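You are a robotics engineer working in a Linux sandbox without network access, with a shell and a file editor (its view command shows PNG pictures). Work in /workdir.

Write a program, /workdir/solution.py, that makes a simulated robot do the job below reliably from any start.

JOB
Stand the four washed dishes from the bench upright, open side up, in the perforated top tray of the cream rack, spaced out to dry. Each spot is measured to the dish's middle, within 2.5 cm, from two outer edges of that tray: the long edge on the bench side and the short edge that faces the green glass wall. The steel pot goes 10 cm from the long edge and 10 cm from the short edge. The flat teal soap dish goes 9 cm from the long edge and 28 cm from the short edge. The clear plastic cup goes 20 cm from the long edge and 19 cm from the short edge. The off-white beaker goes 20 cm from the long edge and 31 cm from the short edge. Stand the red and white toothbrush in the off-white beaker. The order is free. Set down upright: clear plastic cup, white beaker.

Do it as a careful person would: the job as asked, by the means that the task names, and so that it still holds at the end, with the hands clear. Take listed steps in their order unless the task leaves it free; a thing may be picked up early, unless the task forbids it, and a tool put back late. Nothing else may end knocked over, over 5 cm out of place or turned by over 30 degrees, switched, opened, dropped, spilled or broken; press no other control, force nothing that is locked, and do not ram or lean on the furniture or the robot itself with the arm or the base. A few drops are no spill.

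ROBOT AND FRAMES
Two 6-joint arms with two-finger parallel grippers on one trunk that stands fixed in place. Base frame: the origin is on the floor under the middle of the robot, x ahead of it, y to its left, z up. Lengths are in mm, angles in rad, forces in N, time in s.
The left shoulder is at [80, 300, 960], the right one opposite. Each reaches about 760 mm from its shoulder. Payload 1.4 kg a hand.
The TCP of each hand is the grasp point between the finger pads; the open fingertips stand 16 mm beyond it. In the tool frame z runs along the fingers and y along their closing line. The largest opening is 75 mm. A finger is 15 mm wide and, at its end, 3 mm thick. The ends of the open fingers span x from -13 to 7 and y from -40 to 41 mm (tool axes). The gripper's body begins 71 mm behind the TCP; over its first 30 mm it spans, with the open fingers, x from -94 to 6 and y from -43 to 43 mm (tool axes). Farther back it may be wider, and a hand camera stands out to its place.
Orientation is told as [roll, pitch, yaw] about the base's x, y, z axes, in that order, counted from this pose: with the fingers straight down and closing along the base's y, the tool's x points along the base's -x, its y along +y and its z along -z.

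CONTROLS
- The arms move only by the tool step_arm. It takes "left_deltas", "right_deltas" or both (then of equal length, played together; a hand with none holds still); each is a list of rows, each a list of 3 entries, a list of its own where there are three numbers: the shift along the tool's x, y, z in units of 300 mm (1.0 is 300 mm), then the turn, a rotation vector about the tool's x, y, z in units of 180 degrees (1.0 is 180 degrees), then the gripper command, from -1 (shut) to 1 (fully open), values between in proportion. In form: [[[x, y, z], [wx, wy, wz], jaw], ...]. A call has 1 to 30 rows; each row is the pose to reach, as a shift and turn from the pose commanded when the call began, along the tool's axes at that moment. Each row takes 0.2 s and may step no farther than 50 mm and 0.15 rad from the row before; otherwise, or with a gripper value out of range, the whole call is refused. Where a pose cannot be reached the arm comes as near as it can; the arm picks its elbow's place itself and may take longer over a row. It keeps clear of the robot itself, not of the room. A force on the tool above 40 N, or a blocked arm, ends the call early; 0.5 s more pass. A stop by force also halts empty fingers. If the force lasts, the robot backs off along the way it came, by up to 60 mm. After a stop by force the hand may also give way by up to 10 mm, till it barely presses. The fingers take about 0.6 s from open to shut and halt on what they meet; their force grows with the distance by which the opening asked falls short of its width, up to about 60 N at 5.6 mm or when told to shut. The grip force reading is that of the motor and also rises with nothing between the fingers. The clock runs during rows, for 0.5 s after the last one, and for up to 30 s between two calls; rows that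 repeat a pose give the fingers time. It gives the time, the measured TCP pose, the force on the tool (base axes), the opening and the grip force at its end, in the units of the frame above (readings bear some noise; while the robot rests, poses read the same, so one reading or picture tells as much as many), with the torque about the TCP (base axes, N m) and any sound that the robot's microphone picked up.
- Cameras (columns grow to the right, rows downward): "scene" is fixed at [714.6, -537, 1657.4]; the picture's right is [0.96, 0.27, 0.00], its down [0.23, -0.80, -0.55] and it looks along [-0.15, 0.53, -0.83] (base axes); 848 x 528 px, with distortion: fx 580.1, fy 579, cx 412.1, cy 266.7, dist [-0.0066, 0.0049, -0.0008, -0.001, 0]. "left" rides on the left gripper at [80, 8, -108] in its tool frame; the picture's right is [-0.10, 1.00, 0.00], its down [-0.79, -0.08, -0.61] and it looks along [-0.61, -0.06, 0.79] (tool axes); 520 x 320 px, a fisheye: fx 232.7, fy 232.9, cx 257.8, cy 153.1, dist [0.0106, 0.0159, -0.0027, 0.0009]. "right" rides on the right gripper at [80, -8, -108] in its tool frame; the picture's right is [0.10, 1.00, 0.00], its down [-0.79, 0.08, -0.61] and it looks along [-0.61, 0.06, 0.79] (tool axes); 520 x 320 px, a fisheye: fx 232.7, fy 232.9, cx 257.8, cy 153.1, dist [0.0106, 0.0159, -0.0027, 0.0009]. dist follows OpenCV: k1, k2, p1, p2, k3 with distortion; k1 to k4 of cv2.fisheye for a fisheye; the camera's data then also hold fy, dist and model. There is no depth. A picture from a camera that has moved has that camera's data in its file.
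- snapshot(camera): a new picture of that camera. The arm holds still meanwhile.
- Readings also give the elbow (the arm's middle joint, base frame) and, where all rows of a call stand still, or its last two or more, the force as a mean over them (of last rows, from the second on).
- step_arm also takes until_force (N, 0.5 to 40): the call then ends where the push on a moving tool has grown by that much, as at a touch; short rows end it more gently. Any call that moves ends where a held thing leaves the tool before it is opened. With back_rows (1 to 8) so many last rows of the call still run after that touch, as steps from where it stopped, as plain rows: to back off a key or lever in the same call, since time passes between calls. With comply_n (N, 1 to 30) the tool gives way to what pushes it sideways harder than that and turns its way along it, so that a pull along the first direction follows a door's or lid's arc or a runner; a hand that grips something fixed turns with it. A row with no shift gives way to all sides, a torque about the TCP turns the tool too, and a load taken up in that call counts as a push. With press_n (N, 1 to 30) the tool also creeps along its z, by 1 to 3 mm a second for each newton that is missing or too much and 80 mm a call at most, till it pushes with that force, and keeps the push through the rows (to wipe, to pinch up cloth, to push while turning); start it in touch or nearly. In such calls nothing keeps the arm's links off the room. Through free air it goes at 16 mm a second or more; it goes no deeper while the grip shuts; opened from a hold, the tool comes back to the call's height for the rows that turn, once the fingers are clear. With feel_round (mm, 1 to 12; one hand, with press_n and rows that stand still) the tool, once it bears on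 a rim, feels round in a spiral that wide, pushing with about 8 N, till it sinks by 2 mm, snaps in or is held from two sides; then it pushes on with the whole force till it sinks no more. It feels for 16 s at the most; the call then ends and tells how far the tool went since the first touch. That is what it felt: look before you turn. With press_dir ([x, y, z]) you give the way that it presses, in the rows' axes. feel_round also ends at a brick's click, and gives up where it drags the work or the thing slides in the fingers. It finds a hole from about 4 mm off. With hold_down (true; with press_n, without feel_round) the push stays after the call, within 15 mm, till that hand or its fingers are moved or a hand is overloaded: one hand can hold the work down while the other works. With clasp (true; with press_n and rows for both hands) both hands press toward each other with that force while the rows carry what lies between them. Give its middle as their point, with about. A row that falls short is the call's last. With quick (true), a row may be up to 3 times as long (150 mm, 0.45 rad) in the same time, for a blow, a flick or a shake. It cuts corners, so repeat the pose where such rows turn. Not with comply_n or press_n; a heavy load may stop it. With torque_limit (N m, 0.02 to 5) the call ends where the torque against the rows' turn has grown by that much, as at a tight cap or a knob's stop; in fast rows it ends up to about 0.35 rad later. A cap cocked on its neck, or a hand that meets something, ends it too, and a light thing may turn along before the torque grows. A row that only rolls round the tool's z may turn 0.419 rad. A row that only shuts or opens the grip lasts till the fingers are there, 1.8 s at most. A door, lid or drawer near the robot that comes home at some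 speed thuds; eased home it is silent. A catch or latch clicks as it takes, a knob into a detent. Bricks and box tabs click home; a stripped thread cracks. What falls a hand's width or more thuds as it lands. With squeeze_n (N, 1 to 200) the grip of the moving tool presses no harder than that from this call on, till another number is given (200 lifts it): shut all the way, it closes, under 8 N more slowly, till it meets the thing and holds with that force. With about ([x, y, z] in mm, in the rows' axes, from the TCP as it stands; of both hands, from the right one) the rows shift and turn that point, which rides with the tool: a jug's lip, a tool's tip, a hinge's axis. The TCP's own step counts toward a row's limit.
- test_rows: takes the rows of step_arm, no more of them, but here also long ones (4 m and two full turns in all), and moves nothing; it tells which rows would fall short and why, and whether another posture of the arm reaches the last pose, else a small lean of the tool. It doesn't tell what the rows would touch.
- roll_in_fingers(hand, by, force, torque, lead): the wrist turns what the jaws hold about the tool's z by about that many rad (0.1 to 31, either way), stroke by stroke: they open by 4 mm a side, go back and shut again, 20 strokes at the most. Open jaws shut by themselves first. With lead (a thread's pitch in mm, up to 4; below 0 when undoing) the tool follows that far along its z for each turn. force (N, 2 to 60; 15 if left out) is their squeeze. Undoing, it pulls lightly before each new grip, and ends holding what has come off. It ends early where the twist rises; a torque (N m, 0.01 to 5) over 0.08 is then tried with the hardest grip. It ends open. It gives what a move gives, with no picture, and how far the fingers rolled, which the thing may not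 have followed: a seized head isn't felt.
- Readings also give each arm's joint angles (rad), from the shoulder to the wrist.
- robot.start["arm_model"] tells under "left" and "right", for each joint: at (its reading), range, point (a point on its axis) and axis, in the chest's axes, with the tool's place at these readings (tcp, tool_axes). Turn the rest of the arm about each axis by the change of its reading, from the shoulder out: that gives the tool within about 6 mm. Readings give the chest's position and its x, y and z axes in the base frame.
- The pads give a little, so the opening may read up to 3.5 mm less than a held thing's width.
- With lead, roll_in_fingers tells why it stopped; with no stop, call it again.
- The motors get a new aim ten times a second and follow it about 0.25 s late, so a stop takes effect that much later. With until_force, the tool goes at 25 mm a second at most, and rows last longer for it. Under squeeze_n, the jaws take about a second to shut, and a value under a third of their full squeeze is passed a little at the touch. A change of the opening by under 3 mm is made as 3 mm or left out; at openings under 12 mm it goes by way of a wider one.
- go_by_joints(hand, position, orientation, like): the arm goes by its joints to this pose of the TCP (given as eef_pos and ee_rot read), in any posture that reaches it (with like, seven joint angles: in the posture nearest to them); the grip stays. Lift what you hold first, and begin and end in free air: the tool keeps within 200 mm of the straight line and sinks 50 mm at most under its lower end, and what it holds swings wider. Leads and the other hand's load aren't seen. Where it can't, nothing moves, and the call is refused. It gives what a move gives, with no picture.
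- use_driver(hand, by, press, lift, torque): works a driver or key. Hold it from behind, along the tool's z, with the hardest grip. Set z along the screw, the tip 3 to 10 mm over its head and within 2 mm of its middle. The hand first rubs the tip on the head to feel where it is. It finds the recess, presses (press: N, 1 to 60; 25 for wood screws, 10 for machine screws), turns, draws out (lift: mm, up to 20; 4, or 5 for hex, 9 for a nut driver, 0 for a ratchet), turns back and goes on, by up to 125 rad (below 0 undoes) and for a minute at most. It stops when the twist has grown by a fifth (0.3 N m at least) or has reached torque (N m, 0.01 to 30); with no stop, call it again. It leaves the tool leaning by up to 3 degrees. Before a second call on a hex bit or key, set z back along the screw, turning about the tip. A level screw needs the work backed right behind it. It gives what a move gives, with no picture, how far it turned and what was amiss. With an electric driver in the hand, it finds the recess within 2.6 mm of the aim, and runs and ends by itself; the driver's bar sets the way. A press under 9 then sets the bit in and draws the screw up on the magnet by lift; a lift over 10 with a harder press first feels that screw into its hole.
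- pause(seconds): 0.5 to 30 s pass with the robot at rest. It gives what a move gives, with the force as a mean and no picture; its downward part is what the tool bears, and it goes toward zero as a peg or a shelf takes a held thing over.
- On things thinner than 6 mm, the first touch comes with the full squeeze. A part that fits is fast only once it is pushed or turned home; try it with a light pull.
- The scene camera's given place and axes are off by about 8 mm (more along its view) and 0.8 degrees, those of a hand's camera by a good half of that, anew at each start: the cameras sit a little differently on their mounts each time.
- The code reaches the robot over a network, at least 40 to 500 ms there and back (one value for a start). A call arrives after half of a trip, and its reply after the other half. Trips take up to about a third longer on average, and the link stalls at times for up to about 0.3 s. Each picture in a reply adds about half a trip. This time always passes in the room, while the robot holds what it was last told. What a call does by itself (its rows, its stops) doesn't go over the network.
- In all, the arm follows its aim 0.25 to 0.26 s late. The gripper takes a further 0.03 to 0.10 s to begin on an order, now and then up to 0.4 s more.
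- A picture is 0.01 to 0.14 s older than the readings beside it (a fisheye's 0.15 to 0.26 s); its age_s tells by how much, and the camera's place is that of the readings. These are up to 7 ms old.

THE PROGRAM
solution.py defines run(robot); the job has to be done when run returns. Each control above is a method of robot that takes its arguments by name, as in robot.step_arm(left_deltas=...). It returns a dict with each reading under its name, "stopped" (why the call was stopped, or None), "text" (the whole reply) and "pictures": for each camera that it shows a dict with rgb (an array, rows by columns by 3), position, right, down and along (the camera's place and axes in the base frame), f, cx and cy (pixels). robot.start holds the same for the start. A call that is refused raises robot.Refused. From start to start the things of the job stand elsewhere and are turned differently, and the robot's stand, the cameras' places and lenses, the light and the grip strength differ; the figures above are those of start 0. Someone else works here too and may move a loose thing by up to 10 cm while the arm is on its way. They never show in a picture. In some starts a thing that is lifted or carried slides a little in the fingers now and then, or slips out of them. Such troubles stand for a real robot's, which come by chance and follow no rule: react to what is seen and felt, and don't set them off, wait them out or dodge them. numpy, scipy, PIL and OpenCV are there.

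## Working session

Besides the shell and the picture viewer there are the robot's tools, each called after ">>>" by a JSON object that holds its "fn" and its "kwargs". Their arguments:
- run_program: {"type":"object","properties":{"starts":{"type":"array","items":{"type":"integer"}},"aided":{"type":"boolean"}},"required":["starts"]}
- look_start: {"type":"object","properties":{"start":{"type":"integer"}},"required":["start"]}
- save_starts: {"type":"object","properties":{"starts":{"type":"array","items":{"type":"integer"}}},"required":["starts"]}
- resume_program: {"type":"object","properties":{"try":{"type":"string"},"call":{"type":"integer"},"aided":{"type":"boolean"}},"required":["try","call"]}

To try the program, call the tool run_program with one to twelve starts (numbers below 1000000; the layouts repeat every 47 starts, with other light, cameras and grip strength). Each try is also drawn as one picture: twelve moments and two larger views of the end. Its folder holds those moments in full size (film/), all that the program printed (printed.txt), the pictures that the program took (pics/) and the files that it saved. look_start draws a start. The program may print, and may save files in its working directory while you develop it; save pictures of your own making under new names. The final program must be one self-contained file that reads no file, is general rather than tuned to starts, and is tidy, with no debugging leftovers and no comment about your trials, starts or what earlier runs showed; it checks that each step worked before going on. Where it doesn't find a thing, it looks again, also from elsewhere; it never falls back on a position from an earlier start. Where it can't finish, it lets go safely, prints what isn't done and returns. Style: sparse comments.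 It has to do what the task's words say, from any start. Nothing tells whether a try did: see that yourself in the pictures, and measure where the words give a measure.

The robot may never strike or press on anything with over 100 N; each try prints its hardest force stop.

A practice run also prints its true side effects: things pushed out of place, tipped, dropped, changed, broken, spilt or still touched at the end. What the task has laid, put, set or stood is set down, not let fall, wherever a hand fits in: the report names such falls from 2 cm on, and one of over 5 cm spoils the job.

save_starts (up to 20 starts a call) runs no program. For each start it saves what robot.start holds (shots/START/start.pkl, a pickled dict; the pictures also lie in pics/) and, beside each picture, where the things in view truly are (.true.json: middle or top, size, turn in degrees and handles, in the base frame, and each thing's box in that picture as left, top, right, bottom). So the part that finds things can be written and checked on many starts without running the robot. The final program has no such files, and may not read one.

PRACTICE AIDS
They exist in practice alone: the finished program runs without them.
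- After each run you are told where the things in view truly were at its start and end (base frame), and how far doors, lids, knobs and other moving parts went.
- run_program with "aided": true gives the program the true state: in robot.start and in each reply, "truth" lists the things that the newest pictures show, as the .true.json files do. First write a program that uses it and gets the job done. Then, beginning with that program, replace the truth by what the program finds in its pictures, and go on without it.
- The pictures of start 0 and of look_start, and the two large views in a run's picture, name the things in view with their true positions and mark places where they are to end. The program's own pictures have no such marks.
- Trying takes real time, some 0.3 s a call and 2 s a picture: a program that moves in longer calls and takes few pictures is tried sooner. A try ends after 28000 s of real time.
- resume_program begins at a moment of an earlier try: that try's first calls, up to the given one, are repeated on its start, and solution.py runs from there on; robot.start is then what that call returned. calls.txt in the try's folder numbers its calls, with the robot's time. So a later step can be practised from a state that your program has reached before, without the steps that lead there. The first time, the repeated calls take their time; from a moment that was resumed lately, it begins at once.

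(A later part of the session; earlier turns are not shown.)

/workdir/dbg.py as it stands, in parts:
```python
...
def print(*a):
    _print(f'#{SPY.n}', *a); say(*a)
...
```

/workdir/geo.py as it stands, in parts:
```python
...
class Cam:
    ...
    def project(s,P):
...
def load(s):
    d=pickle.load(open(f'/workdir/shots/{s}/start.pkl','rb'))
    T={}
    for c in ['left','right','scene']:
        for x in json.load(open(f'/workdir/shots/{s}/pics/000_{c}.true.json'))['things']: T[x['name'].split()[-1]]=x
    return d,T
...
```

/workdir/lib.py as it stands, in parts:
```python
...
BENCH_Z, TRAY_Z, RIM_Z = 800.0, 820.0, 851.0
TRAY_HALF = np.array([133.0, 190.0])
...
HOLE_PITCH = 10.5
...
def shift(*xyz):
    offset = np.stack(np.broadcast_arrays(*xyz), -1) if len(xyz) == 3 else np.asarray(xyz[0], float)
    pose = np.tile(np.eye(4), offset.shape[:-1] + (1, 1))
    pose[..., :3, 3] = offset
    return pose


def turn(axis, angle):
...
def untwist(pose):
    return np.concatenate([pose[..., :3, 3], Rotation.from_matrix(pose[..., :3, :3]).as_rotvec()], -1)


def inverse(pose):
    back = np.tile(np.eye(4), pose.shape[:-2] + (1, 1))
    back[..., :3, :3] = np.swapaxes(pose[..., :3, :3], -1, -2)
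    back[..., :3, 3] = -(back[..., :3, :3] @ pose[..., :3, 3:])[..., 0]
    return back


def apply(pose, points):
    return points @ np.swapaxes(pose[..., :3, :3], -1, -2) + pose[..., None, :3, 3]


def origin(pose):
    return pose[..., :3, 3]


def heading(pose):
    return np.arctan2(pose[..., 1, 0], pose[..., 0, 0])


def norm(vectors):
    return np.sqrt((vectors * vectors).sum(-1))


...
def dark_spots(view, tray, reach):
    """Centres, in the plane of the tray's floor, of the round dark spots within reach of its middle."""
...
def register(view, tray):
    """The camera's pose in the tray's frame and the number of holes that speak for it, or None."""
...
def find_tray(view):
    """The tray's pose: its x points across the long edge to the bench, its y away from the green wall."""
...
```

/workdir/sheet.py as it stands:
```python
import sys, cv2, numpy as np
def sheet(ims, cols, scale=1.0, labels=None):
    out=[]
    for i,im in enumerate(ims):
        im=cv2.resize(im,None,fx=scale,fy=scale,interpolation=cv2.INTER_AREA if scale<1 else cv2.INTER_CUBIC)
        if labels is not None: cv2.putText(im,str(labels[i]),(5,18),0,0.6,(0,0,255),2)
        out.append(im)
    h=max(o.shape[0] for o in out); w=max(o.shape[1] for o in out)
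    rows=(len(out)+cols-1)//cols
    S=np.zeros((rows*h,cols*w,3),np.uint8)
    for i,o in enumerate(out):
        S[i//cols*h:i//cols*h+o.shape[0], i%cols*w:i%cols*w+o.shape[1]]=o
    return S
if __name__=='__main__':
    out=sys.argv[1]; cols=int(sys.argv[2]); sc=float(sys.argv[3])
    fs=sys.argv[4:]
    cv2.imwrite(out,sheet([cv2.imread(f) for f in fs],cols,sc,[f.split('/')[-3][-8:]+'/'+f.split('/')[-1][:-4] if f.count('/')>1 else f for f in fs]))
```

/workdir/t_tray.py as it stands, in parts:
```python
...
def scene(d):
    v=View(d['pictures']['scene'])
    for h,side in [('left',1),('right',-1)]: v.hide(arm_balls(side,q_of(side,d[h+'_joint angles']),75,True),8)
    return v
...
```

>>> {"fn": "run_program", "kwargs": {"starts": [6001,6050,6099,6148,6197,6246,6295,6344,6393,6442]}}

```text
start 6001: the program ran to its end; ended at 330 s after 202 calls; force stops 0; side effects: none; picture: runs/033_start6001/film.png
truly, at the start (base frame, mm): steel pot middle [678.0, -160.0, 826.0], turned -90.0 degrees; top rack tray top [390.0, 50.0, 820.0], turned -90.0 degrees; soap dish middle [768.0, 291.0, 808.0], turned -90.0 degrees; clear dosing cup middle [647.0, -10.0, 835.0], turned -90.0 degrees; white beaker middle [747.0, 177.0, 843.0], turned -78.0 degrees; old toothbrush middle [665.0, 53.0, 805.0], turned -90.0 degrees; green bench drawer middle [754.0, 300.0, 669.0], slid to 0.0 (shut 0.0, open 330.0); yellow bench drawer middle [754.0, -247.0, 669.0], slid to 0.0 (shut 0.0, open 330.0)
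truly, at the end (base frame, mm): steel pot middle [426.0, -39.0, 846.0], turned -45.0 degrees; top rack tray top [390.0, 50.0, 820.0], turned -90.0 degrees; soap dish middle [434.0, 137.0, 828.0], turned 178.0 degrees; clear dosing cup middle [324.0, 50.0, 855.0], turned -120.0 degrees; white beaker middle [334.0, 164.0, 863.0], turned -144.0 degrees; old toothbrush middle [346.0, 181.0, 904.0], turned 130.0 degrees
truly, parts that move: green bench drawer slides from 0 (shut) to 330 (open) mm: 0 at the start, 0 to 0 on the way, 0 at the end; yellow bench drawer slides from 0 (shut) to 330 (open) mm: 0 at the start, 0 to 0 on the way, 0 at the end; frosted sliding door slides from 0 (shut) to 650 (open) mm: 650 at the start, 650 to 650 on the way, 650 at the end
the soap dish has been moved
Everything is in place.

start 6050: the program ran to its end; ended at 306 s after 195 calls; force stops 0; side effects: none; picture: runs/033_start6050/film.png
truly, at the start (base frame, mm): steel pot middle [507.0, -521.0, 826.0], turned -135.0 degrees; top rack tray top [453.0, -170.0, 820.0], turned -135.0 degrees; soap dish middle [815.0, -177.0, 808.0], turned -135.0 degrees; clear dosing cup middle [592.0, -394.0, 835.0], turned -135.0 degrees; white beaker middle [769.0, -365.0, 843.0], turned -46.0 degrees; old toothbrush middle [649.0, -362.0, 805.0], turned -135.0 degrees; yellow bench drawer middle [500.0, -637.0, 669.0], slid to 0.0 (shut 0.0, open 330.0)
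truly, at the end (base frame, mm): steel pot middle [414.0, -256.0, 846.0], turned -126.0 degrees; top rack tray top [453.0, -170.0, 820.0], turned -135.0 degrees; soap dish middle [552.0, -134.0, 828.0], turned -136.0 degrees; clear dosing cup middle [406.0, -123.0, 855.0], turned -136.0 degrees; white beaker middle [494.0, -34.0, 863.0], turned -85.0 degrees; old toothbrush middle [479.0, -20.0, 905.0], turned -158.0 degrees; yellow bench drawer middle [500.0, -637.0, 669.0], slid to 0.0 (shut 0.0, open 330.0)
truly, parts that move: yellow bench drawer slides from 0 (shut) to 330 (open) mm: 0 at the start, 0 to 0 on the way, 0 at the end; green bench drawer slides from 0 (shut) to 330 (open) mm: 0 at the start, 0 to 0 on the way, 0 at the end
Everything is in place.

start 6099: the program ran to its end; ended at 11 s after 8 calls; force stops 0; side effects: none; picture: runs/033_start6099/film.png
truly, at the start (base frame, mm): steel pot middle [804.0, 154.0, 826.0], turned -45.0 degrees; top rack tray top [453.0, 99.0, 820.0], turned -45.0 degrees; soap dish middle [565.0, 564.0, 808.0], turned -45.0 degrees; clear dosing cup middle [677.0, 239.0, 835.0], turned -45.0 degrees; white beaker middle [622.0, 454.0, 843.0], turned -126.0 degrees; old toothbrush middle [645.0, 296.0, 805.0], turned -45.0 degrees; green bench drawer middle [533.0, 533.0, 669.0], slid to 0.0 (shut 0.0, open 330.0)
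truly, at the end (base frame, mm): steel pot middle [804.0, 154.0, 826.0], turned -45.0 degrees; top rack tray top [453.0, 99.0, 820.0], turned -45.0 degrees; soap dish middle [565.0, 564.0, 808.0], turned -45.0 degrees; clear dosing cup middle [677.0, 239.0, 835.0], turned -45.0 degrees; white beaker middle [622.0, 454.0, 843.0], turned -126.0 degrees; old toothbrush middle [645.0, 296.0, 805.0], turned -45.0 degrees
truly, parts that move: green bench drawer slides from 0 (shut) to 330 (open) mm: 0 at the start, 0 to 0 on the way, 0 at the end; frosted sliding door slides from 0 (shut) to 650 (open) mm: 650 at the start, 650 to 650 on the way, 650 at the end
the rack's tray is nowhere to be seen
Not in place: soap dish, clear cup, beaker, toothbrush, steel pot

start 6148: the program ran to its end; ended at 393 s after 201 calls; force stops 0; side effects: none; picture: runs/033_start6148/film.png
truly, at the start (base frame, mm): steel pot middle [678.0, -260.0, 826.0], turned -90.0 degrees; top rack tray top [390.0, -50.0, 820.0], turned -90.0 degrees; soap dish middle [774.0, 251.0, 808.0], turned -90.0 degrees; clear dosing cup middle [647.0, -110.0, 835.0], turned -90.0 degrees; white beaker middle [639.0, 39.0, 843.0], turned -159.0 degrees; old toothbrush middle [665.0, -47.0, 805.0], turned -90.0 degrees; yellow bench drawer middle [754.0, -347.0, 669.0], slid to 0.0 (shut 0.0, open 330.0); green bench drawer middle [754.0, 200.0, 669.0], slid to 0.0 (shut 0.0, open 330.0)
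truly, at the end (base frame, mm): steel pot middle [427.0, -139.0, 846.0], turned -32.0 degrees; soap dish middle [440.0, 36.0, 828.0], turned -86.0 degrees; clear dosing cup middle [320.0, -54.0, 855.0], turned -89.0 degrees; white beaker middle [330.0, 70.0, 863.0], turned -158.0 degrees; old toothbrush middle [311.0, 74.0, 904.0], turned -125.0 degrees; frosted sliding door middle [61.0, -777.0, 1021.0], slid to 650.0 (shut 0.0, open 650.0)
truly, parts that move: yellow bench drawer slides from 0 (shut) to 330 (open) mm: 0 at the start, 0 to 0 on the way, 0 at the end; green bench drawer slides from 0 (shut) to 330 (open) mm: 0 at the start, 0 to 0 on the way, 0 at the end; frosted sliding door slides from 0 (shut) to 650 (open) mm: 650 at the start, 650 to 650 on the way, 650 at the end
the soap dish has been moved
Everything is in place.

start 6197: the program ran to its end; ended at 358 s after 224 calls; force stops 0; side effects: none; picture: runs/033_start6197/film.png
truly, at the start (base frame, mm): steel pot middle [678.0, -160.0, 826.0], turned -90.0 degrees; top rack tray top [390.0, 50.0, 820.0], turned -90.0 degrees; soap dish middle [622.0, 163.0, 808.0], turned -90.0 degrees; clear dosing cup middle [647.0, -10.0, 835.0], turned -90.0 degrees; white beaker middle [751.0, 162.0, 843.0], turned -79.0 degrees; old toothbrush middle [665.0, 53.0, 805.0], turned -90.0 degrees; green bench drawer middle [754.0, 300.0, 669.0], slid to 0.0 (shut 0.0, open 330.0); yellow bench drawer middle [754.0, -247.0, 669.0], slid to 0.0 (shut 0.0, open 330.0)
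truly, at the end (base frame, mm): steel pot middle [426.0, -38.0, 846.0], turned -49.0 degrees; top rack tray top [390.0, 50.0, 820.0], turned -90.0 degrees; soap dish middle [436.0, 138.0, 828.0], turned -43.0 degrees; clear dosing cup middle [324.0, 52.0, 855.0], turned -109.0 degrees; white beaker middle [333.0, 170.0, 863.0], turned -133.0 degrees; old toothbrush middle [337.0, 193.0, 902.0], turned -57.0 degrees
truly, parts that move: green bench drawer slides from 0 (shut) to 330 (open) mm: 0 at the start, 0 to 0 on the way, 0 at the end; yellow bench drawer slides from 0 (shut) to 330 (open) mm: 0 at the start, 0 to 0 on the way, 0 at the end; frosted sliding door slides from 0 (shut) to 650 (open) mm: 650 at the start, 650 to 650 on the way, 650 at the end
the beaker has been moved
the left arm was stopped: stopped in row 10 (left hand): the held thing left the tool; the commanded pose is now the measured one
Everything is in place.

start 6246: the program ran to its end; ended at 342 s after 180 calls; force stops 0; side effects: none; picture: runs/033_start6246/film.png
truly, at the start (base frame, mm): steel pot middle [804.0, 154.0, 826.0], turned -45.0 degrees; top rack tray top [453.0, 99.0, 820.0], turned -45.0 degrees; soap dish middle [540.0, 550.0, 808.0], turned -45.0 degrees; clear dosing cup middle [677.0, 239.0, 835.0], turned -45.0 degrees; white beaker middle [679.0, 433.0, 843.0], turned -33.0 degrees; old toothbrush middle [645.0, 296.0, 805.0], turned -45.0 degrees; green bench drawer middle [533.0, 533.0, 669.0], slid to 0.0 (shut 0.0, open 330.0)
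truly, at the end (base frame, mm): steel pot middle [541.0, 53.0, 846.0], turned -88.0 degrees; top rack tray top [453.0, 99.0, 820.0], turned -45.0 degrees; soap dish middle [418.0, 195.0, 828.0], turned -45.0 degrees; clear dosing cup middle [409.0, 52.0, 855.0], turned -25.0 degrees; white beaker middle [333.0, 137.0, 863.0], turned -112.0 degrees; old toothbrush middle [354.0, 143.0, 904.0], turned 121.0 degrees; green bench drawer middle [533.0, 533.0, 669.0], slid to 0.0 (shut 0.0, open 330.0)
truly, parts that move: green bench drawer slides from 0 (shut) to 330 (open) mm: 0 at the start, 0 to 0 on the way, 0 at the end; yellow bench drawer slides from 0 (shut) to 330 (open) mm: 0 at the start, 0 to 0 on the way, 0 at the end
Everything is in place.

start 6295: the program ran to its end; ended at 303 s after 186 calls; force stops 0; side effects: none; picture: runs/033_start6295/film.png
truly, at the start (base frame, mm): steel pot middle [678.0, -210.0, 826.0], turned -90.0 degrees; top rack tray top [390.0, 0.0, 820.0], turned -90.0 degrees; soap dish middle [585.0, 118.0, 808.0], turned -90.0 degrees; clear dosing cup middle [647.0, -60.0, 835.0], turned -90.0 degrees; white beaker middle [705.0, 108.0, 843.0], turned -102.0 degrees; old toothbrush middle [665.0, 3.0, 805.0], turned -90.0 degrees; green bench drawer middle [754.0, 250.0, 669.0], slid to 0.0 (shut 0.0, open 330.0); yellow bench drawer middle [754.0, -297.0, 669.0], slid to 0.0 (shut 0.0, open 330.0)
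truly, at the end (base frame, mm): steel pot middle [438.0, -84.0, 846.0], turned -40.0 degrees; top rack tray top [390.0, 0.0, 820.0], turned -90.0 degrees; soap dish middle [434.0, 87.0, 828.0], turned -41.0 degrees; clear dosing cup middle [323.0, 1.0, 855.0], turned -99.0 degrees; white beaker middle [329.0, 114.0, 863.0], turned -173.0 degrees; old toothbrush middle [336.0, 91.0, 902.0], turned 78.0 degrees; frosted sliding door middle [61.0, -727.0, 1021.0], slid to 650.0 (shut 0.0, open 650.0)
truly, parts that move: green bench drawer slides from 0 (shut) to 330 (open) mm: 0 at the start, 0 to 0 on the way, 0 at the end; yellow bench drawer slides from 0 (shut) to 330 (open) mm: 0 at the start, 0 to 0 on the way, 0 at the end; frosted sliding door slides from 0 (shut) to 650 (open) mm: 650 at the start, 650 to 650 on the way, 650 at the end
Everything is in place.

start 6344: the program ran to its end; ended at 337 s after 190 calls; force stops 0; side effects: none; picture: runs/033_start6344/film.png
truly, at the start (base frame, mm): steel pot middle [678.0, -160.0, 826.0], turned -90.0 degrees; top rack tray top [390.0, 50.0, 820.0], turned -90.0 degrees; soap dish middle [777.0, 354.0, 808.0], turned -90.0 degrees; clear dosing cup middle [647.0, -10.0, 835.0], turned -90.0 degrees; white beaker middle [770.0, 126.0, 843.0], turned -57.0 degrees; old toothbrush middle [665.0, 53.0, 805.0], turned -90.0 degrees; green bench drawer middle [754.0, 300.0, 669.0], slid to 0.0 (shut 0.0, open 330.0); yellow bench drawer middle [754.0, -247.0, 669.0], slid to 0.0 (shut 0.0, open 330.0)
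truly, at the end (base frame, mm): steel pot middle [426.0, -38.0, 846.0], turned -68.0 degrees; top rack tray top [390.0, 50.0, 820.0], turned -90.0 degrees; soap dish middle [436.0, 134.0, 828.0], turned -89.0 degrees; clear dosing cup middle [327.0, 47.0, 855.0], turned -129.0 degrees; white beaker middle [333.0, 160.0, 863.0], turned -118.0 degrees; old toothbrush middle [319.0, 140.0, 902.0], turned 14.0 degrees
truly, parts that move: green bench drawer slides from 0 (shut) to 330 (open) mm: 0 at the start, 0 to 0 on the way, 0 at the end; yellow bench drawer slides from 0 (shut) to 330 (open) mm: 0 at the start, 0 to 0 on the way, 0 at the end; frosted sliding door slides from 0 (shut) to 650 (open) mm: 650 at the start, 650 to 650 on the way, 650 at the end
Everything is in place.

start 6393: the program ran to its end; ended at 283 s after 182 calls; force stops 0; side effects: none; picture: runs/033_start6393/film.png
truly, at the start (base frame, mm): steel pot middle [678.0, -160.0, 826.0], turned -90.0 degrees; top rack tray top [390.0, 50.0, 820.0], turned -90.0 degrees; soap dish middle [788.0, 324.0, 808.0], turned -90.0 degrees; clear dosing cup middle [647.0, -10.0, 835.0], turned -90.0 degrees; white beaker middle [631.0, 159.0, 843.0], turned -79.0 degrees; old toothbrush middle [665.0, 53.0, 805.0], turned -90.0 degrees; green bench drawer middle [754.0, 300.0, 669.0], slid to 0.0 (shut 0.0, open 330.0); yellow bench drawer middle [754.0, -247.0, 669.0], slid to 0.0 (shut 0.0, open 330.0)
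truly, at the end (base frame, mm): steel pot middle [425.0, -37.0, 846.0], turned -71.0 degrees; top rack tray top [390.0, 50.0, 820.0], turned -90.0 degrees; soap dish middle [439.0, 136.0, 828.0], turned -89.0 degrees; clear dosing cup middle [329.0, 50.0, 855.0], turned -118.0 degrees; white beaker middle [327.0, 161.0, 863.0], turned -85.0 degrees; old toothbrush middle [312.0, 143.0, 902.0], turned 11.0 degrees
truly, parts that move: green bench drawer slides from 0 (shut) to 330 (open) mm: 0 at the start, 0 to 0 on the way, 0 at the end; yellow bench drawer slides from 0 (shut) to 330 (open) mm: 0 at the start, 0 to 0 on the way, 0 at the end
Everything is in place.

start 6442: the program ran to its end; ended at 370 s after 193 calls; force stops 0; side effects: none; picture: runs/033_start6442/film.png
truly, at the start (base frame, mm): steel pot middle [678.0, -260.0, 826.0], turned -90.0 degrees; top rack tray top [390.0, -50.0, 820.0], turned -90.0 degrees; soap dish middle [685.0, 150.0, 808.0], turned -90.0 degrees; clear dosing cup middle [647.0, -110.0, 835.0], turned -90.0 degrees; white beaker middle [650.0, 42.0, 843.0], turned -4.0 degrees; old toothbrush middle [665.0, -47.0, 805.0], turned -90.0 degrees; yellow bench drawer middle [754.0, -347.0, 669.0], slid to 0.0 (shut 0.0, open 330.0); green bench drawer middle [754.0, 200.0, 669.0], slid to 0.0 (shut 0.0, open 330.0)
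truly, at the end (base frame, mm): steel pot middle [427.0, -140.0, 846.0], turned -31.0 degrees; top rack tray top [390.0, -50.0, 820.0], turned -90.0 degrees; soap dish middle [439.0, 38.0, 828.0], turned -87.0 degrees; clear dosing cup middle [324.0, -51.0, 855.0], turned -90.0 degrees; white beaker middle [335.0, 66.0, 863.0], turned -2.0 degrees; old toothbrush middle [316.0, 47.0, 910.0], turned 77.0 degrees; frosted sliding door middle [61.0, -777.0, 1021.0], slid to 650.0 (shut 0.0, open 650.0)
truly, parts that move: yellow bench drawer slides from 0 (shut) to 330 (open) mm: 0 at the start, 0 to 0 on the way, 0 at the end; green bench drawer slides from 0 (shut) to 330 (open) mm: 0 at the start, 0 to 0 on the way, 0 at the end; frosted sliding door slides from 0 (shut) to 650 (open) mm: 650 at the start, 650 to 650 on the way, 650 at the end
Everything is in place.
```

```bash
cd /workdir; ls runs/033_start6099 runs/033_start6099/pics; cat runs/033_start6099/calls.txt; cat logs.py | head -60
```

```text
runs/033_start6099:
calls.txt
film
film.png
pics
printed.txt
solution.py

runs/033_start6099/pics:
000_left.json
000_left.png
000_right.json
000_right.png
000_scene.json
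000_scene.png
006_scene.json
006_scene.png
009_scene.json
009_scene.png
1 1.8 s step_arm
2 3.2 s step_arm
3 5.0 s step_arm
4 6.8 s step_arm
5 6.9 s snapshot
6 8.9 s step_arm
7 10.7 s step_arm
8 10.8 s snapshot
from t_id import *
from t_dims import KEY
import glob,re
def truej(side,q,e):
    if len(e)==15: return q+joint_errors(side,q,e)
    t=q
    for _ in range(6): t=t+q-readings(side,t,e)
    return t
NEW=pickle.load(open('newcal.pkl','rb'))
class Log:
    def __init__(s,run,new=True):
        s.run=run; s.L=L=pickle.load(open(f'runs/{run}/log.pkl','rb')); s.tray=L['tray']; s.calls={n:(k,kw,r) for n,k,kw,r in L['log']}
        m=re.search(r'CAL \d+s \[([^\]]*)\] (\S+)',open(f'runs/{run}/dbg.txt').read())
        if m:
            t=shift(np.array(m[1].split(),float))@turn(Z,np.radians(float(m[2])))
            if norm(origin(t)-origin(s.tray))>.3: s.tray=t
        s.G=np.eye(4)
        if new and run in NEW: t,L['errors']=NEW[run]; s.G=t@inverse(s.tray); s.tray=t; L['scene']=s.G@L['scene']
        s.truths={}; seen={}; s.reads={}; last=L['start']
        for t in L['start'].get('truth') or []: seen[t['name'].split()[-1]]=t
        for n,k,kw,r in L['log']:
            for t in r.get('truth') or []: seen[t['name'].split()[-1]]=t
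            if 'left_eef_pos' in r: last=r
            s.truths[n]=dict(seen); s.reads[n]=last
    def rgb(s,n): k,kw,r=s.calls[n]; return r['pictures'][kw['camera']]['rgb']
    def cam(s,n): return s.calls[n][1].get('camera')
    def view(s,n):
        h=s.cam(n); v=View(s.calls[n][2]['pictures'][h]); r=s.reads[n]
        if h=='scene':
            v.pose=s.L['scene']
            for i,(a,side) in enumerate((('left',1),('right',-1))):
                q=solve_joints(side,pose_of(r,a)); v.hide(arm_balls(side,truej(side,q,s.L['errors'][i]),r[a+'_finger_gap'],True),8)
            return v
        i=int(h=='right'); side=1-2*i; e=s.L['errors'][i]; m=s.L['mounts'][i]
        q=solve_joints(side,v.pose@inverse(m)); v.tool=forward(side,truej(side,q,e)); v.pose=v.tool@m@twist(e[9:15]); v.gap=r[h+'_finger_gap']
        return v.hide(placed(v.tool,hand_balls(side,v.gap,camera=False)),.5)
    def gauge(s,n):
        tr=s.truths[1]['tray']; return s.tray@inverse(shift(tr['top'])@turn(Z,np.radians(tr['yaw']+90)))
    def centre(s,n,k): return apply(s.gauge(n),np.array([s.truths[n][k]['centre']],float))[0]
    def fits(s): return s.L['fits']
def overlay(v,rgb,items,half=None,sc=2,dim=True):
    im=cv2.resize(rgb[...,::-1],None,fx=sc,fy=sc,interpolation=cv2.INTER_CUBIC); pts=[]
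    if dim:
        m=cv2.resize(v.clear,None,fx=sc,fy=sc,interpolation=0); im[cv2.morphologyEx(m,cv2.MORPH_GRADIENT,np.ones((2,2),np.uint8))>0]=(255,128,0)
    for (th,p),c in zip(items,[(0,255,0),(255,0,255),(0,255,255),(0,0,255),(255,255,0)]):
        P=v.project(apply(p,th.outline(origin(inverse(p)@v.pose))[0].reshape(-1,3))); pts.append(P)
        for u in P: cv2.circle(im,tuple(((u+.5)*sc-.5).round().astype(int).tolist()),1,c,-1)
    if half: c=np.clip((pts[0].min(0)+pts[0].max(0))/2,half,np.array(rgb.shape[1::-1])-half); return cv2.getRectSubPix(im,(int(2*half[0]*sc),int(2*half[1]*sc)),tuple((c*sc).tolist()))
    return im
def showfits(specs,cols=3,half=(110,100),sc=2):
    ims=[];lab=[]
    for run,n,*j in specs:
        g=Log(run); f=[f for f in g.fits() if f[0]==n][j[0] if j else 0]; ims.append(overlay(g.view(n),g.rgb(n),[(KEY[f[1]],f[4][0])],half,sc)); lab.append(f'{run[9:]}#{n} q{f[4][1]:.2f}')
    cv2.imwrite('v/a.png',sheet(ims,cols,labels=lab))
```

View /workdir/runs/033_start6099/film.png

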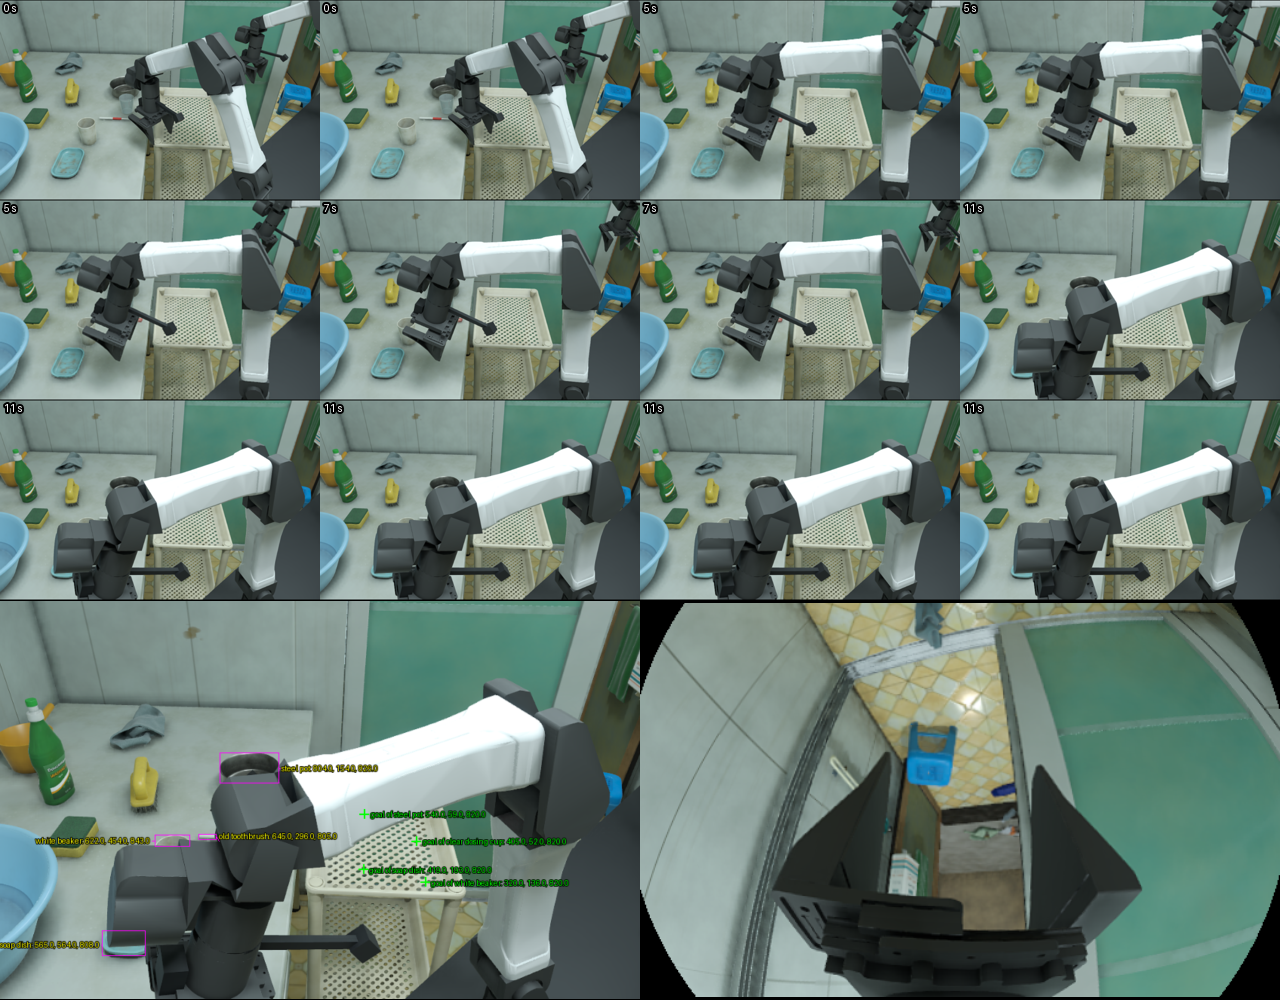

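View /workdir/runs/033_start6442/film.png

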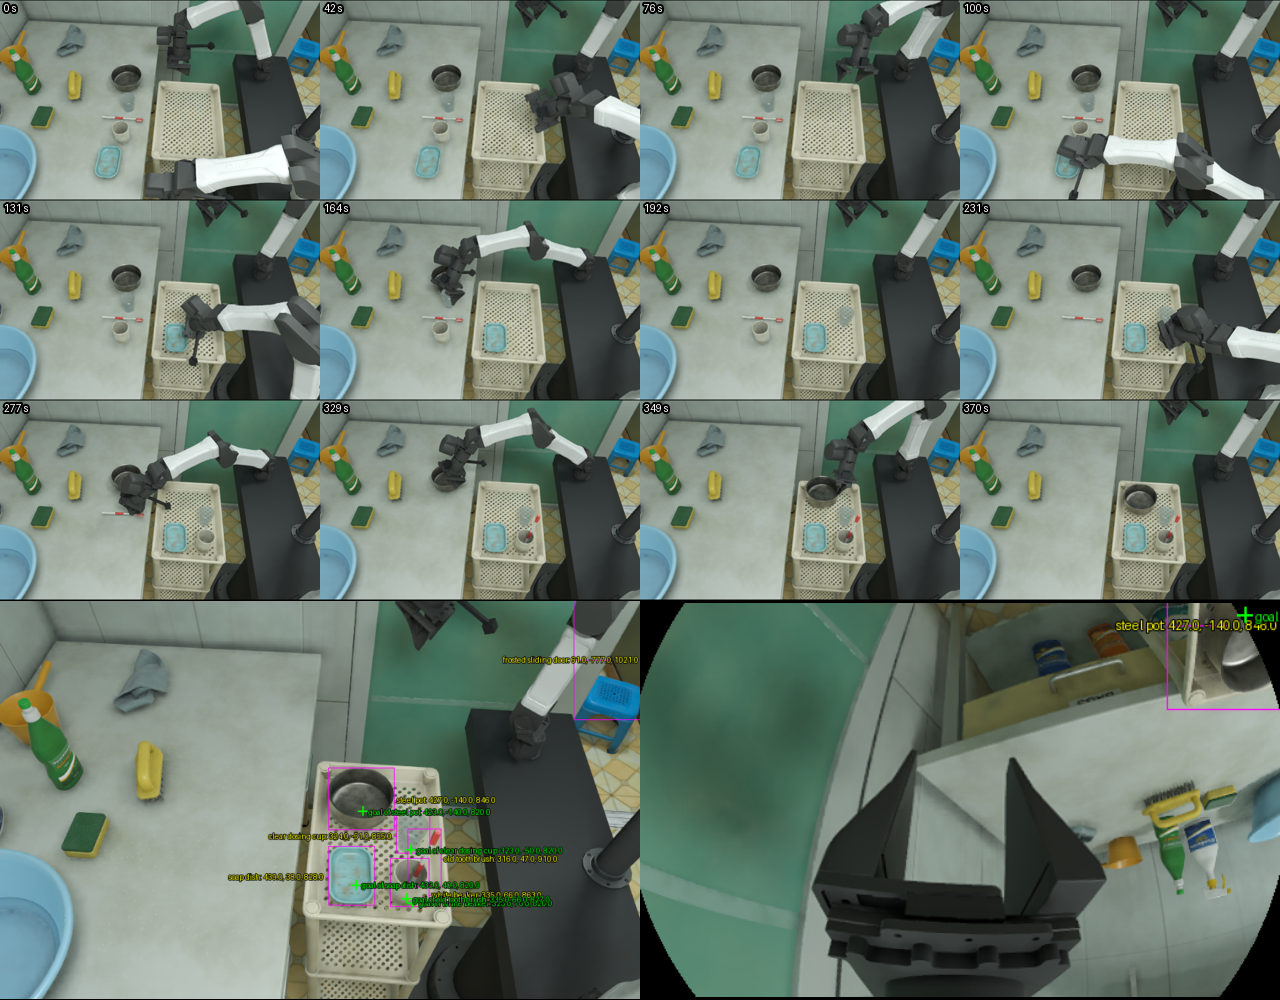

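```bash
cd /workdir && ls runs/033_start6442/film runs/033_start6442/pics | tail -22; python3 -c "
import cv2,numpy as np
ims=[cv2.imread(f'runs/033_start6099/pics/{n}_scene.png') for n in ('000','006')]
cv2.imwrite('v/a.png',np.vstack(ims))"; cat runs/033_start6099/pics/000_scene.json
```

```text
173_scene.json
173_scene.png
188_scene.json
188_scene.png
191_right.json
191_right.png
192_scene.json
192_scene.png
194_right.json
194_right.png
195_scene.json
195_scene.png
201_right.json
201_right.png
202_scene.json
202_scene.png
205_right.json
205_right.png
206_scene.json
206_scene.png
219_scene.json
219_scene.png
{"position": [-60.4, 761.4, 1473.3], "right": [-0.6743, -0.7384, 0.0], "down": [-0.4144, 0.3784, -0.8277], "along": [0.6112, -0.5582, -0.5611], "f": 695.3, "cx": 412.1, "cy": 266.7, "fy": 694.0, "dist": [-0.0066, 0.0049, -0.0008, -0.001, 0], "model": "radial", "age_s": 0.078}
```

View /workdir/v/a.png

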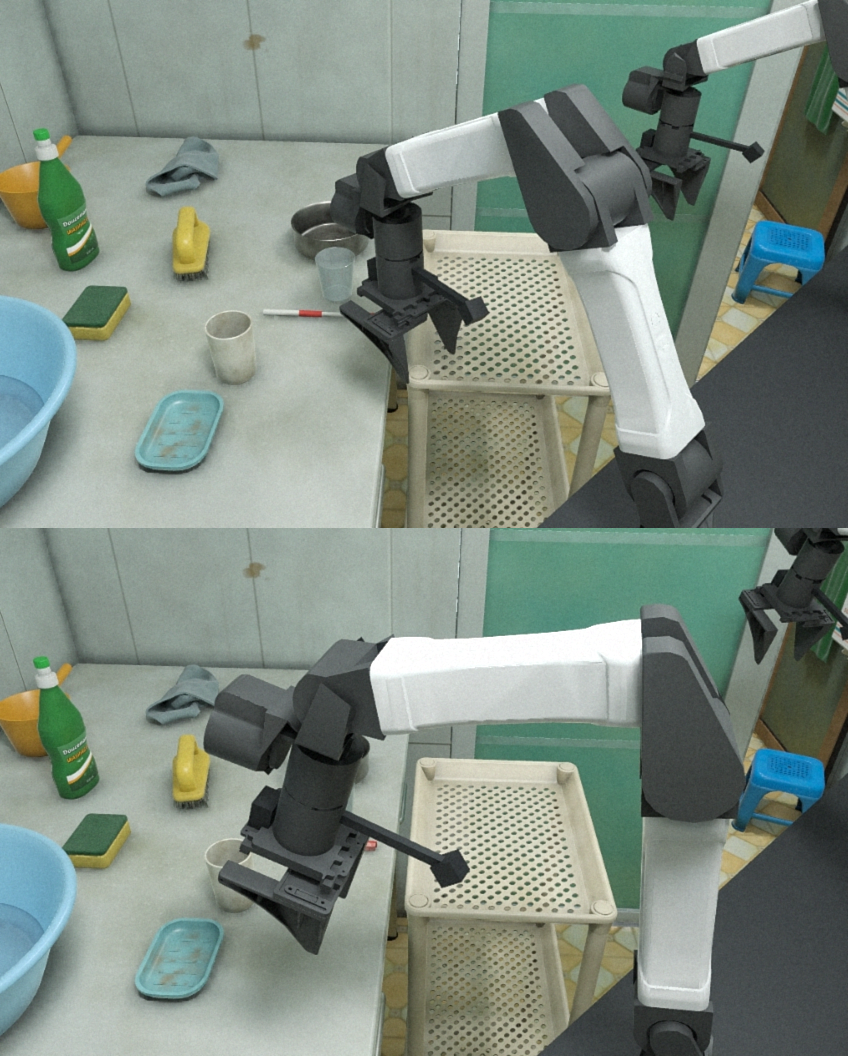

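>>> {"fn": "save_starts", "kwargs": {"starts": [6099,7000,7001,7002,7003,7004,7005,7006,7007,7008,7009,7010,7011,7012,7013,7014,7015,7016,7017,7018]}}

```text
shots/6099: start.pkl, pics/000_scene.true.json, pics/000_right.true.json, pics/000_left.true.json
shots/7000: start.pkl, pics/000_scene.true.json, pics/000_right.true.json, pics/000_left.true.json
shots/7001: start.pkl, pics/000_scene.true.json, pics/000_right.true.json, pics/000_left.true.json
shots/7002: start.pkl, pics/000_scene.true.json, pics/000_right.true.json, pics/000_left.true.json
shots/7003: start.pkl, pics/000_scene.true.json, pics/000_right.true.json, pics/000_left.true.json
shots/7004: start.pkl, pics/000_scene.true.json, pics/000_right.true.json, pics/000_left.true.json
shots/7005: start.pkl, pics/000_scene.true.json, pics/000_right.true.json, pics/000_left.true.json
shots/7006: start.pkl, pics/000_scene.true.json, pics/000_right.true.json, pics/000_left.true.json
shots/7007: start.pkl, pics/000_scene.true.json, pics/000_right.true.json, pics/000_left.true.json
shots/7008: start.pkl, pics/000_scene.true.json, pics/000_right.true.json, pics/000_left.true.json
shots/7009: start.pkl, pics/000_scene.true.json, pics/000_right.true.json, pics/000_left.true.json
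shots/7010: start.pkl, pics/000_scene.true.json, pics/000_right.true.json, pics/000_left.true.json
shots/7011: start.pkl, pics/000_scene.true.json, pics/000_right.true.json, pics/000_left.true.json
shots/7012: start.pkl, pics/000_scene.true.json, pics/000_right.true.json, pics/000_left.true.json
shots/7013: start.pkl, pics/000_scene.true.json, pics/000_right.true.json, pics/000_left.true.json
shots/7014: start.pkl, pics/000_scene.true.json, pics/000_right.true.json, pics/000_left.true.json
shots/7015: start.pkl, pics/000_scene.true.json, pics/000_right.true.json, pics/000_left.true.json
shots/7016: start.pkl, pics/000_scene.true.json, pics/000_right.true.json, pics/000_left.true.json
shots/7017: start.pkl, pics/000_scene.true.json, pics/000_right.true.json, pics/000_left.true.json
shots/7018: start.pkl, pics/000_scene.true.json, pics/000_right.true.json, pics/000_left.true.json
```

```bash
cd /workdir && cat t_find.py; cat t_id.py | head -30; cat t_dims.py | head -10; ls
```

```text
from t_surv import *
def job_for(v,tr):
    j=Job.__new__(Job); j.tray=tr; j.things={}; j.missing=list(THINGS); j.doubts=[]; j.lost=set(); return j
REC=[]
_s=lib_sightings=None
import lib
inner=lib.sightings
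def spy(view,thing,tray,tipped):
    r=inner(view,thing,tray,tipped); REC.append((thing,r)); return r
lib.sightings=spy
if __name__=='__main__':
  R=collections.defaultdict(list); t0=time.time()
  for s in eval(sys.argv[1]):
    (s,v,tr,T),=prep([s]); v.changed=0; j=job_for(v,tr); REC.clear(); j.find(v)
    for th,r in REC:
        k=[a for a in KEY if KEY[a] is th][0]; c=np.array(T[k]['centre']); vis=v.sees(apply(truth(T,k),th.balls[:,:3])).mean()
        good=max([m for m,q in r if norm(mid(th,q)-c)<8]+[0]); bad=max([m for m,q in r if norm(mid(th,q)-c)>=8]+[0]); far=max([m for m,q in r if norm(mid(th,q)-c)>=60]+[0])
        if vis>.8: R[k,'true'].append((good,s)); R[k,'lead'].append((good-bad,s))
        elif bad>max(good,FOUND): print('hidden & false',s,k,round(vis,2),round(good,2),round(bad,2))
        R[k,'far'].append((-far,s))
  for key in sorted(R):
    a=sorted(R[key]); print(*key,len(a),f'median {a[len(a)//2][0]:.2f}',' '.join(f'{m:.2f}({n})' for m,n in a[:5]))
  print(time.time()-t0)
from t_tray import *
import pickle
from sheet import sheet
np.set_printoptions(precision=2)
def pose_of(d,h):
    p=shift(d[h+'_eef_pos']); p[:3,:3]=Rotation.from_euler('xyz',d[h+'_ee_rot']).as_matrix(); return p@FINGERS_DOWN
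def jac(side,q):
    T=forward(side,q); D=forward(side,q+1e-5*np.eye(6))
    return np.c_[(origin(D)-origin(T))/1000,Rotation.from_matrix(D[:,:3,:3]@T[:3,:3].T).as_rotvec()].T/1e-5
def series(run,h):
    L=pickle.load(open(f'runs/{run}/log.pkl','rb')); side=1 if h=='left' else -1
    cmd=pose_of(L['start'],h); out=[]
    for n,k,kw,r in L['log']:
        if k!='step_arm' or h+'_deltas' not in kw: continue
        rows=np.array([np.r_[np.array(a)*300,np.array(b)*np.pi] for a,b,_ in kw[h+'_deltas']])
        P=cmd@twist(rows); cmd=P[-1]; q=q_of(side,r[h+'_joint angles'])
        out.append(dict(n=n,P=P,c=solve_joints(side,P),q=q,qp=solve_joints(side,pose_of(r,h)),tau=jac(side,q).T@np.r_[r[h+'_wrist_force'],r[h+'_moment']],gap=r[h+'_finger_gap'],t=r['time_s']))
    return side,out
def scat(x,y,c,xr,yr,title,W=230):
    im=np.full((W,W,3),255,np.uint8)
    cv2.line(im,(W//2,0),(W//2,W),(200,200,200)); cv2.line(im,(0,W//2),(W,W//2),(200,200,200))
    for a,b,k in zip(x,y,c): cv2.circle(im,(int(W/2*(1+np.clip(a/xr,-.98,.98))),int(W/2*(1-np.clip(b/yr,-.98,.98)))),2,(int(255*k),0,int(255*(1-k))),-1)
    cv2.putText(im,f'{title} x{xr} y{yr}',(2,12),0,.4,(0,0,0)); cv2.rectangle(im,(0,0),(W-1,W-1),(0,0,0)); return im
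if __name__=='__main__':
    ims=[]
    for k,h in enumerate(['left','right']):
        side,S=series(sys.argv[1],h)
        e=np.degrees([s['c'][-1]-s['q'] for s in S]); tau=np.array([s['tau'] for s in S]); el=np.clip(np.array([s['q'][2] for s in S])-.5,0,1)
        print('qp-q',np.degrees([s['qp']-s['q'] for s in S]).std(0))
        dq=np.degrees(np.diff([S[0]['q']]+[s['q'] for s in S],axis=0))
from t_tray import *
import pickle
KEY={'pot':POT,'beaker':BEAKER,'dish':DISH,'cup':CUP,'toothbrush':BRUSH}
def truth(T,k):
    tyaw=np.radians(T['tray']['yaw']+90); c=T[k]['centre']
    p=shift(c[0],c[1],800)@turn(Z,np.radians(T[k]['yaw']+90) if k in('dish','toothbrush') else 0)
    return p@shift(0,-3,0) if k=='toothbrush' else p
def prep(starts):
    out=[]
    for s in starts:
V.pkl
__pycache__
an1.pkl
an1.py
an2.py
an3.py
an4.py
an5.py
brushviews.pkl
build.py
cal.pkl
cams.pkl
creep.py
dbg.py
dbg.txt
ed.py
far.pkl
geo.py
ik.py
kin.py
lat.py
lib.py
lib_old.py
logs.py
newcal.pkl
pics
res_cfg.py
resume.py
runs
sheet.py
shots
sights.pkl
solution.py
src
src_023
src_024pre
src_033
start0
strip.py
t_24.py
t_b1.py
t_b2.py
t_b3.py
t_b4.py
t_b5.py
t_b6.py
t_brushviews.py
t_cal.py
t_cal2.py
t_depth.py
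t_dims.py
t_dims2.py
t_dish.py
t_dish2.py
t_fake.py
t_far.py
t_find.py
t_fing.py
t_fing2.py
t_fr.py
t_fr2.py
t_g.py
t_id.py
t_id2.py
t_lie.py
t_lie2.py
t_moves.py
t_order.py
t_plan.py
t_plan2.py
t_pres.py
t_reach.py
t_reach2.py
t_reach3.py
t_reach4.py
t_s10.py
t_s11.py
t_s12.py
t_s2.py
t_s3.py
t_s4.py
t_s5.py
t_s6.py
t_s7.py
t_s8.py
t_s9.py
t_search.py
t_show.py
t_sights.py
t_slide.py
t_slip.py
t_surv.py
t_surv0.py
t_tip.py
t_tip2.py
t_track.py
t_tray.py
t_var.py
t_vp.py
trace.py
v
verb.py
x_far.py
x_fric.py
```

```bash
cd /workdir && cat t_tray.py; sed -n 8,30p t_dims.py; python3 - <<'E'
import json,glob,numpy as np
R=[]
for f in glob.glob('shots/*/pics/000_scene.json')+glob.glob('runs/*/pics/000_scene.json'):
    d=json.load(open(f)); s=int(f.split('/')[1].split('start')[-1]); R.append((s%47,s,tuple(np.round(d['position']).astype(int).tolist()),round(d['f'])))
R=sorted(set(R))
for k in (6099%47,0,1,2,3): print([r[1:] for r in R if r[0]==k])
E
```

```text
from lib import *
from geo import load
import time,sys
np.set_printoptions(precision=1,suppress=True,linewidth=200)
def q_of(side,j): return np.array([-side*j[0],j[1],j[3],j[4],side*(j[5]-np.pi/2),-side*j[6]])
def scene(d):
    v=View(d['pictures']['scene'])
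    for h,side in [('left',1),('right',-1)]: v.hide(arm_balls(side,q_of(side,d[h+'_joint angles']),75,True),8)
    return v
if __name__=='__main__':
  o=[];t=time.time()
  for s in range(47):
    d,T=load(s); v=scene(d)
    tr=find_tray(v); true=shift(T['tray']['top'])@turn(Z,np.radians(T['tray']['yaw']+90))
    if tr is None: print(s,None); continue
    e=untwist(inverse(true)@tr); r=register(v,tr); c=true@r[0]
    px=v.at(c).project(np.array([T[k]['centre'] for k in ['pot','beaker']]))
    o.append((s,*e[:2],np.degrees(e[5]),r[1]))
    if s in (0,12,27): cv2.imwrite(f'v/m{s}.png',(d['pictures']['scene']['rgb'][...,::-1]*(.5+.5*v.clear[...,None])).astype(np.uint8))
  o=np.array(o); print(o[:,1:].T, time.time()-t)
def prep(starts):
    out=[]
    for s in starts:
        d,T=load(s); v=scene(d); true=shift(T['tray']['top'])@turn(Z,np.radians(T['tray']['yaw']+90))
        r=register(v,find_tray(v)); v.pose=true@r[0]; out.append((s,v,true,T))
    return out
if __name__=='__main__':
    D=prep(range(47)); pickle.dump(D,open('/tmp/D.pkl','wb'))
    for k,th in KEY.items():
        rows=[]
        for s,v,tr,T in D:
            P=apply(tr,grid(np.arange(175,450,8),np.arange(-320,400,8),[-20])); P=P[v.sees(P)]
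            ref=np.median(v.sample(v.channels,v.project(P)),0)
            b=apply(truth(T,k),th.body); b=b[v.sees(b)]
            if len(b)<5: continue
            c=v.sample(cv2.GaussianBlur(v.channels,(0,0),1.),v.project(b))-ref
            rows.append(np.percentile(c,[15,50,85],axis=0).T.ravel())
        rows=np.array(rows); np.set_printoptions(precision=2); print(k,'L15 50 85 | warm | green'); print(np.percentile(rows,[0,10,50,90,100],axis=0))
    rows=[]
    for s,v,tr,T in D:
        P=apply(tr,grid(np.arange(175,450,3),np.arange(-320,400,3),[-20])); P=P[v.sees(P)]
        for k,th in KEY.items(): P=P[norm(P-origin(truth(T,k)))>th.size+60]
        c=v.sample(cv2.GaussianBlur(v.channels,(0,0),1.),v.project(P)); rows.append(np.percentile(c-np.median(c,0),[2,15,85,98],axis=0).T.ravel())
[(36, (621, -359, 1767), 718), (6099, (-60, 761, 1473), 695)]
[(0, (715, -537, 1657), 580), (47, (264, 471, 1656), 539), (7003, (841, 388, 1693), 557)]
[(1, (1131, 318, 1610), 596), (48, (199, -456, 1653), 528), (6393, (1028, 291, 1705), 589), (7004, (1019, 402, 1662), 559)]
[(2, (1110, -445, 1908), 718), (49, (977, 444, 1512), 687), (190, (278, -417, 1661), 484), (5125, (983, 449, 1501), 690), (7005, (800, 401, 1656), 662)]
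[(3, (1064, 716, 1808), 718), (50, (834, 735, 1910), 718), (6442, (480, 510, 1697), 661), (7006, (1136, 759, 1706), 718)]
```

```bash
cd /workdir && cat geo.py | grep -n "def load" -A8; cat > t_tray2.py <<'E'
from t_tray import *
d,T=load(6099); v=scene(d)
true=shift(T['tray']['top'])@turn(Z,np.radians(T['tray']['yaw']+90))
sp=dark_spots(v,shift(430,0,TRAY_Z),430); print(len(sp))
im=(d['pictures']['scene']['rgb'][...,::-1]*(.5+.5*v.clear[...,None])).astype(np.uint8).copy()
for u in v.project(sp+[430,0,TRAY_Z]): cv2.circle(im,tuple(u.round().astype(int).tolist()),1,(0,0,255),-1)
cv2.imwrite('v/a.png',im)
print(find_tray(v), register(v,true))
E
python3 t_tray2.py
```

```text
35:def load(s):
36-    d=pickle.load(open(f'/workdir/shots/{s}/start.pkl','rb'))
37-    T={}
38-    for c in ['left','right','scene']:
39-        for x in json.load(open(f'/workdir/shots/{s}/pics/000_{c}.true.json'))['things']: T[x['name'].split()[-1]]=x
40-    return d,T
41-def rectify(cam,z,c,yaw,xr,yr,step=1.0,img=None):
42-    xs=np.arange(xr[0],xr[1],step); ys=np.arange(yr[0],yr[1],step)
43-    X,Y=np.meshgrid(xs,ys); P=np.stack([X,Y,0*X],-1)@rz(yaw).T+[c[0],c[1],z]
595
None (array([[ -1. ,  -0. ,   0. , 102.4],
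       [ -0. ,   0.6,  -0.8, 837.3],
       [  0. ,  -0.8,  -0.6, 643.6],
       [  0. ,   0. ,   0. ,   1. ]]), np.float64(188.4))
```

View /workdir/v/a.png

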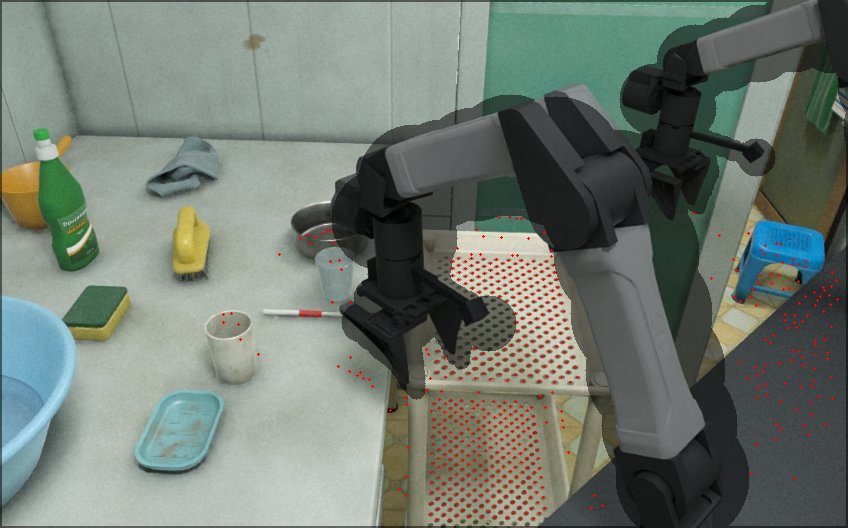

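```bash
cd /workdir && cat > t_tray2.py <<'E'
from t_tray import *
d,T=load(6099); v=scene(d)
true=shift(T['tray']['top'])@turn(Z,np.radians(T['tray']['yaw']+90))
area=shift(430,0,TRAY_Z)
spots=dark_spots(v,area,430)[:,:2]
links = spots[:, None] - spots
neighbours = abs(norm(links) - 1.41 * HOLE_PITCH) < 1.3
inner = neighbours.sum(1) >= 4
loc=apply(inverse(true)@area,np.c_[spots,0*spots[:,0]])
top=(abs(loc[:,:2])<TRAY_HALF).all(1)
print(inner.sum(),(inner&top).sum(), np.median(loc[inner],0))
links = links[inner][neighbours[inner]]
yaw = np.angle(-np.exp(4j * np.arctan2(links[:, 1], links[:, 0])).sum()) / 4
print(np.degrees(yaw),np.degrees(heading(true)))
middle = area @ shift(*np.median(spots[inner], 0), 0)
for quarter in (-1,0,1):
    guess = middle @ turn(Z, yaw + quarter * np.pi / 2); print(quarter,guess[:2, X] @ origin(guess)[:2], untwist(inverse(true)@guess), register(v,guess))
D=np.sort(norm(spots[:,None]-spots),1)[:,1:5]
print(np.median(D[top],0),np.median(D[~top&(loc[:,1]>190)&(abs(loc[:,0])<130)],0))
E
python3 t_tray2.py
```

```text
223 127 [  8.1 104.    0. ]
44.22088659584185 45.0
-1 151.1948253818308 [-32.8  94.2   0.   -0.   -0.   -1.6] None
0 359.566025298598 [-32.8  94.2   0.    0.    0.   -0. ] None
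1 -151.19482538183075 [-32.8  94.2   0.    0.    0.    1.6] None
[14.7 14.9 15.1 15.4] [ 9.6  9.9 10.1 10.6]
```

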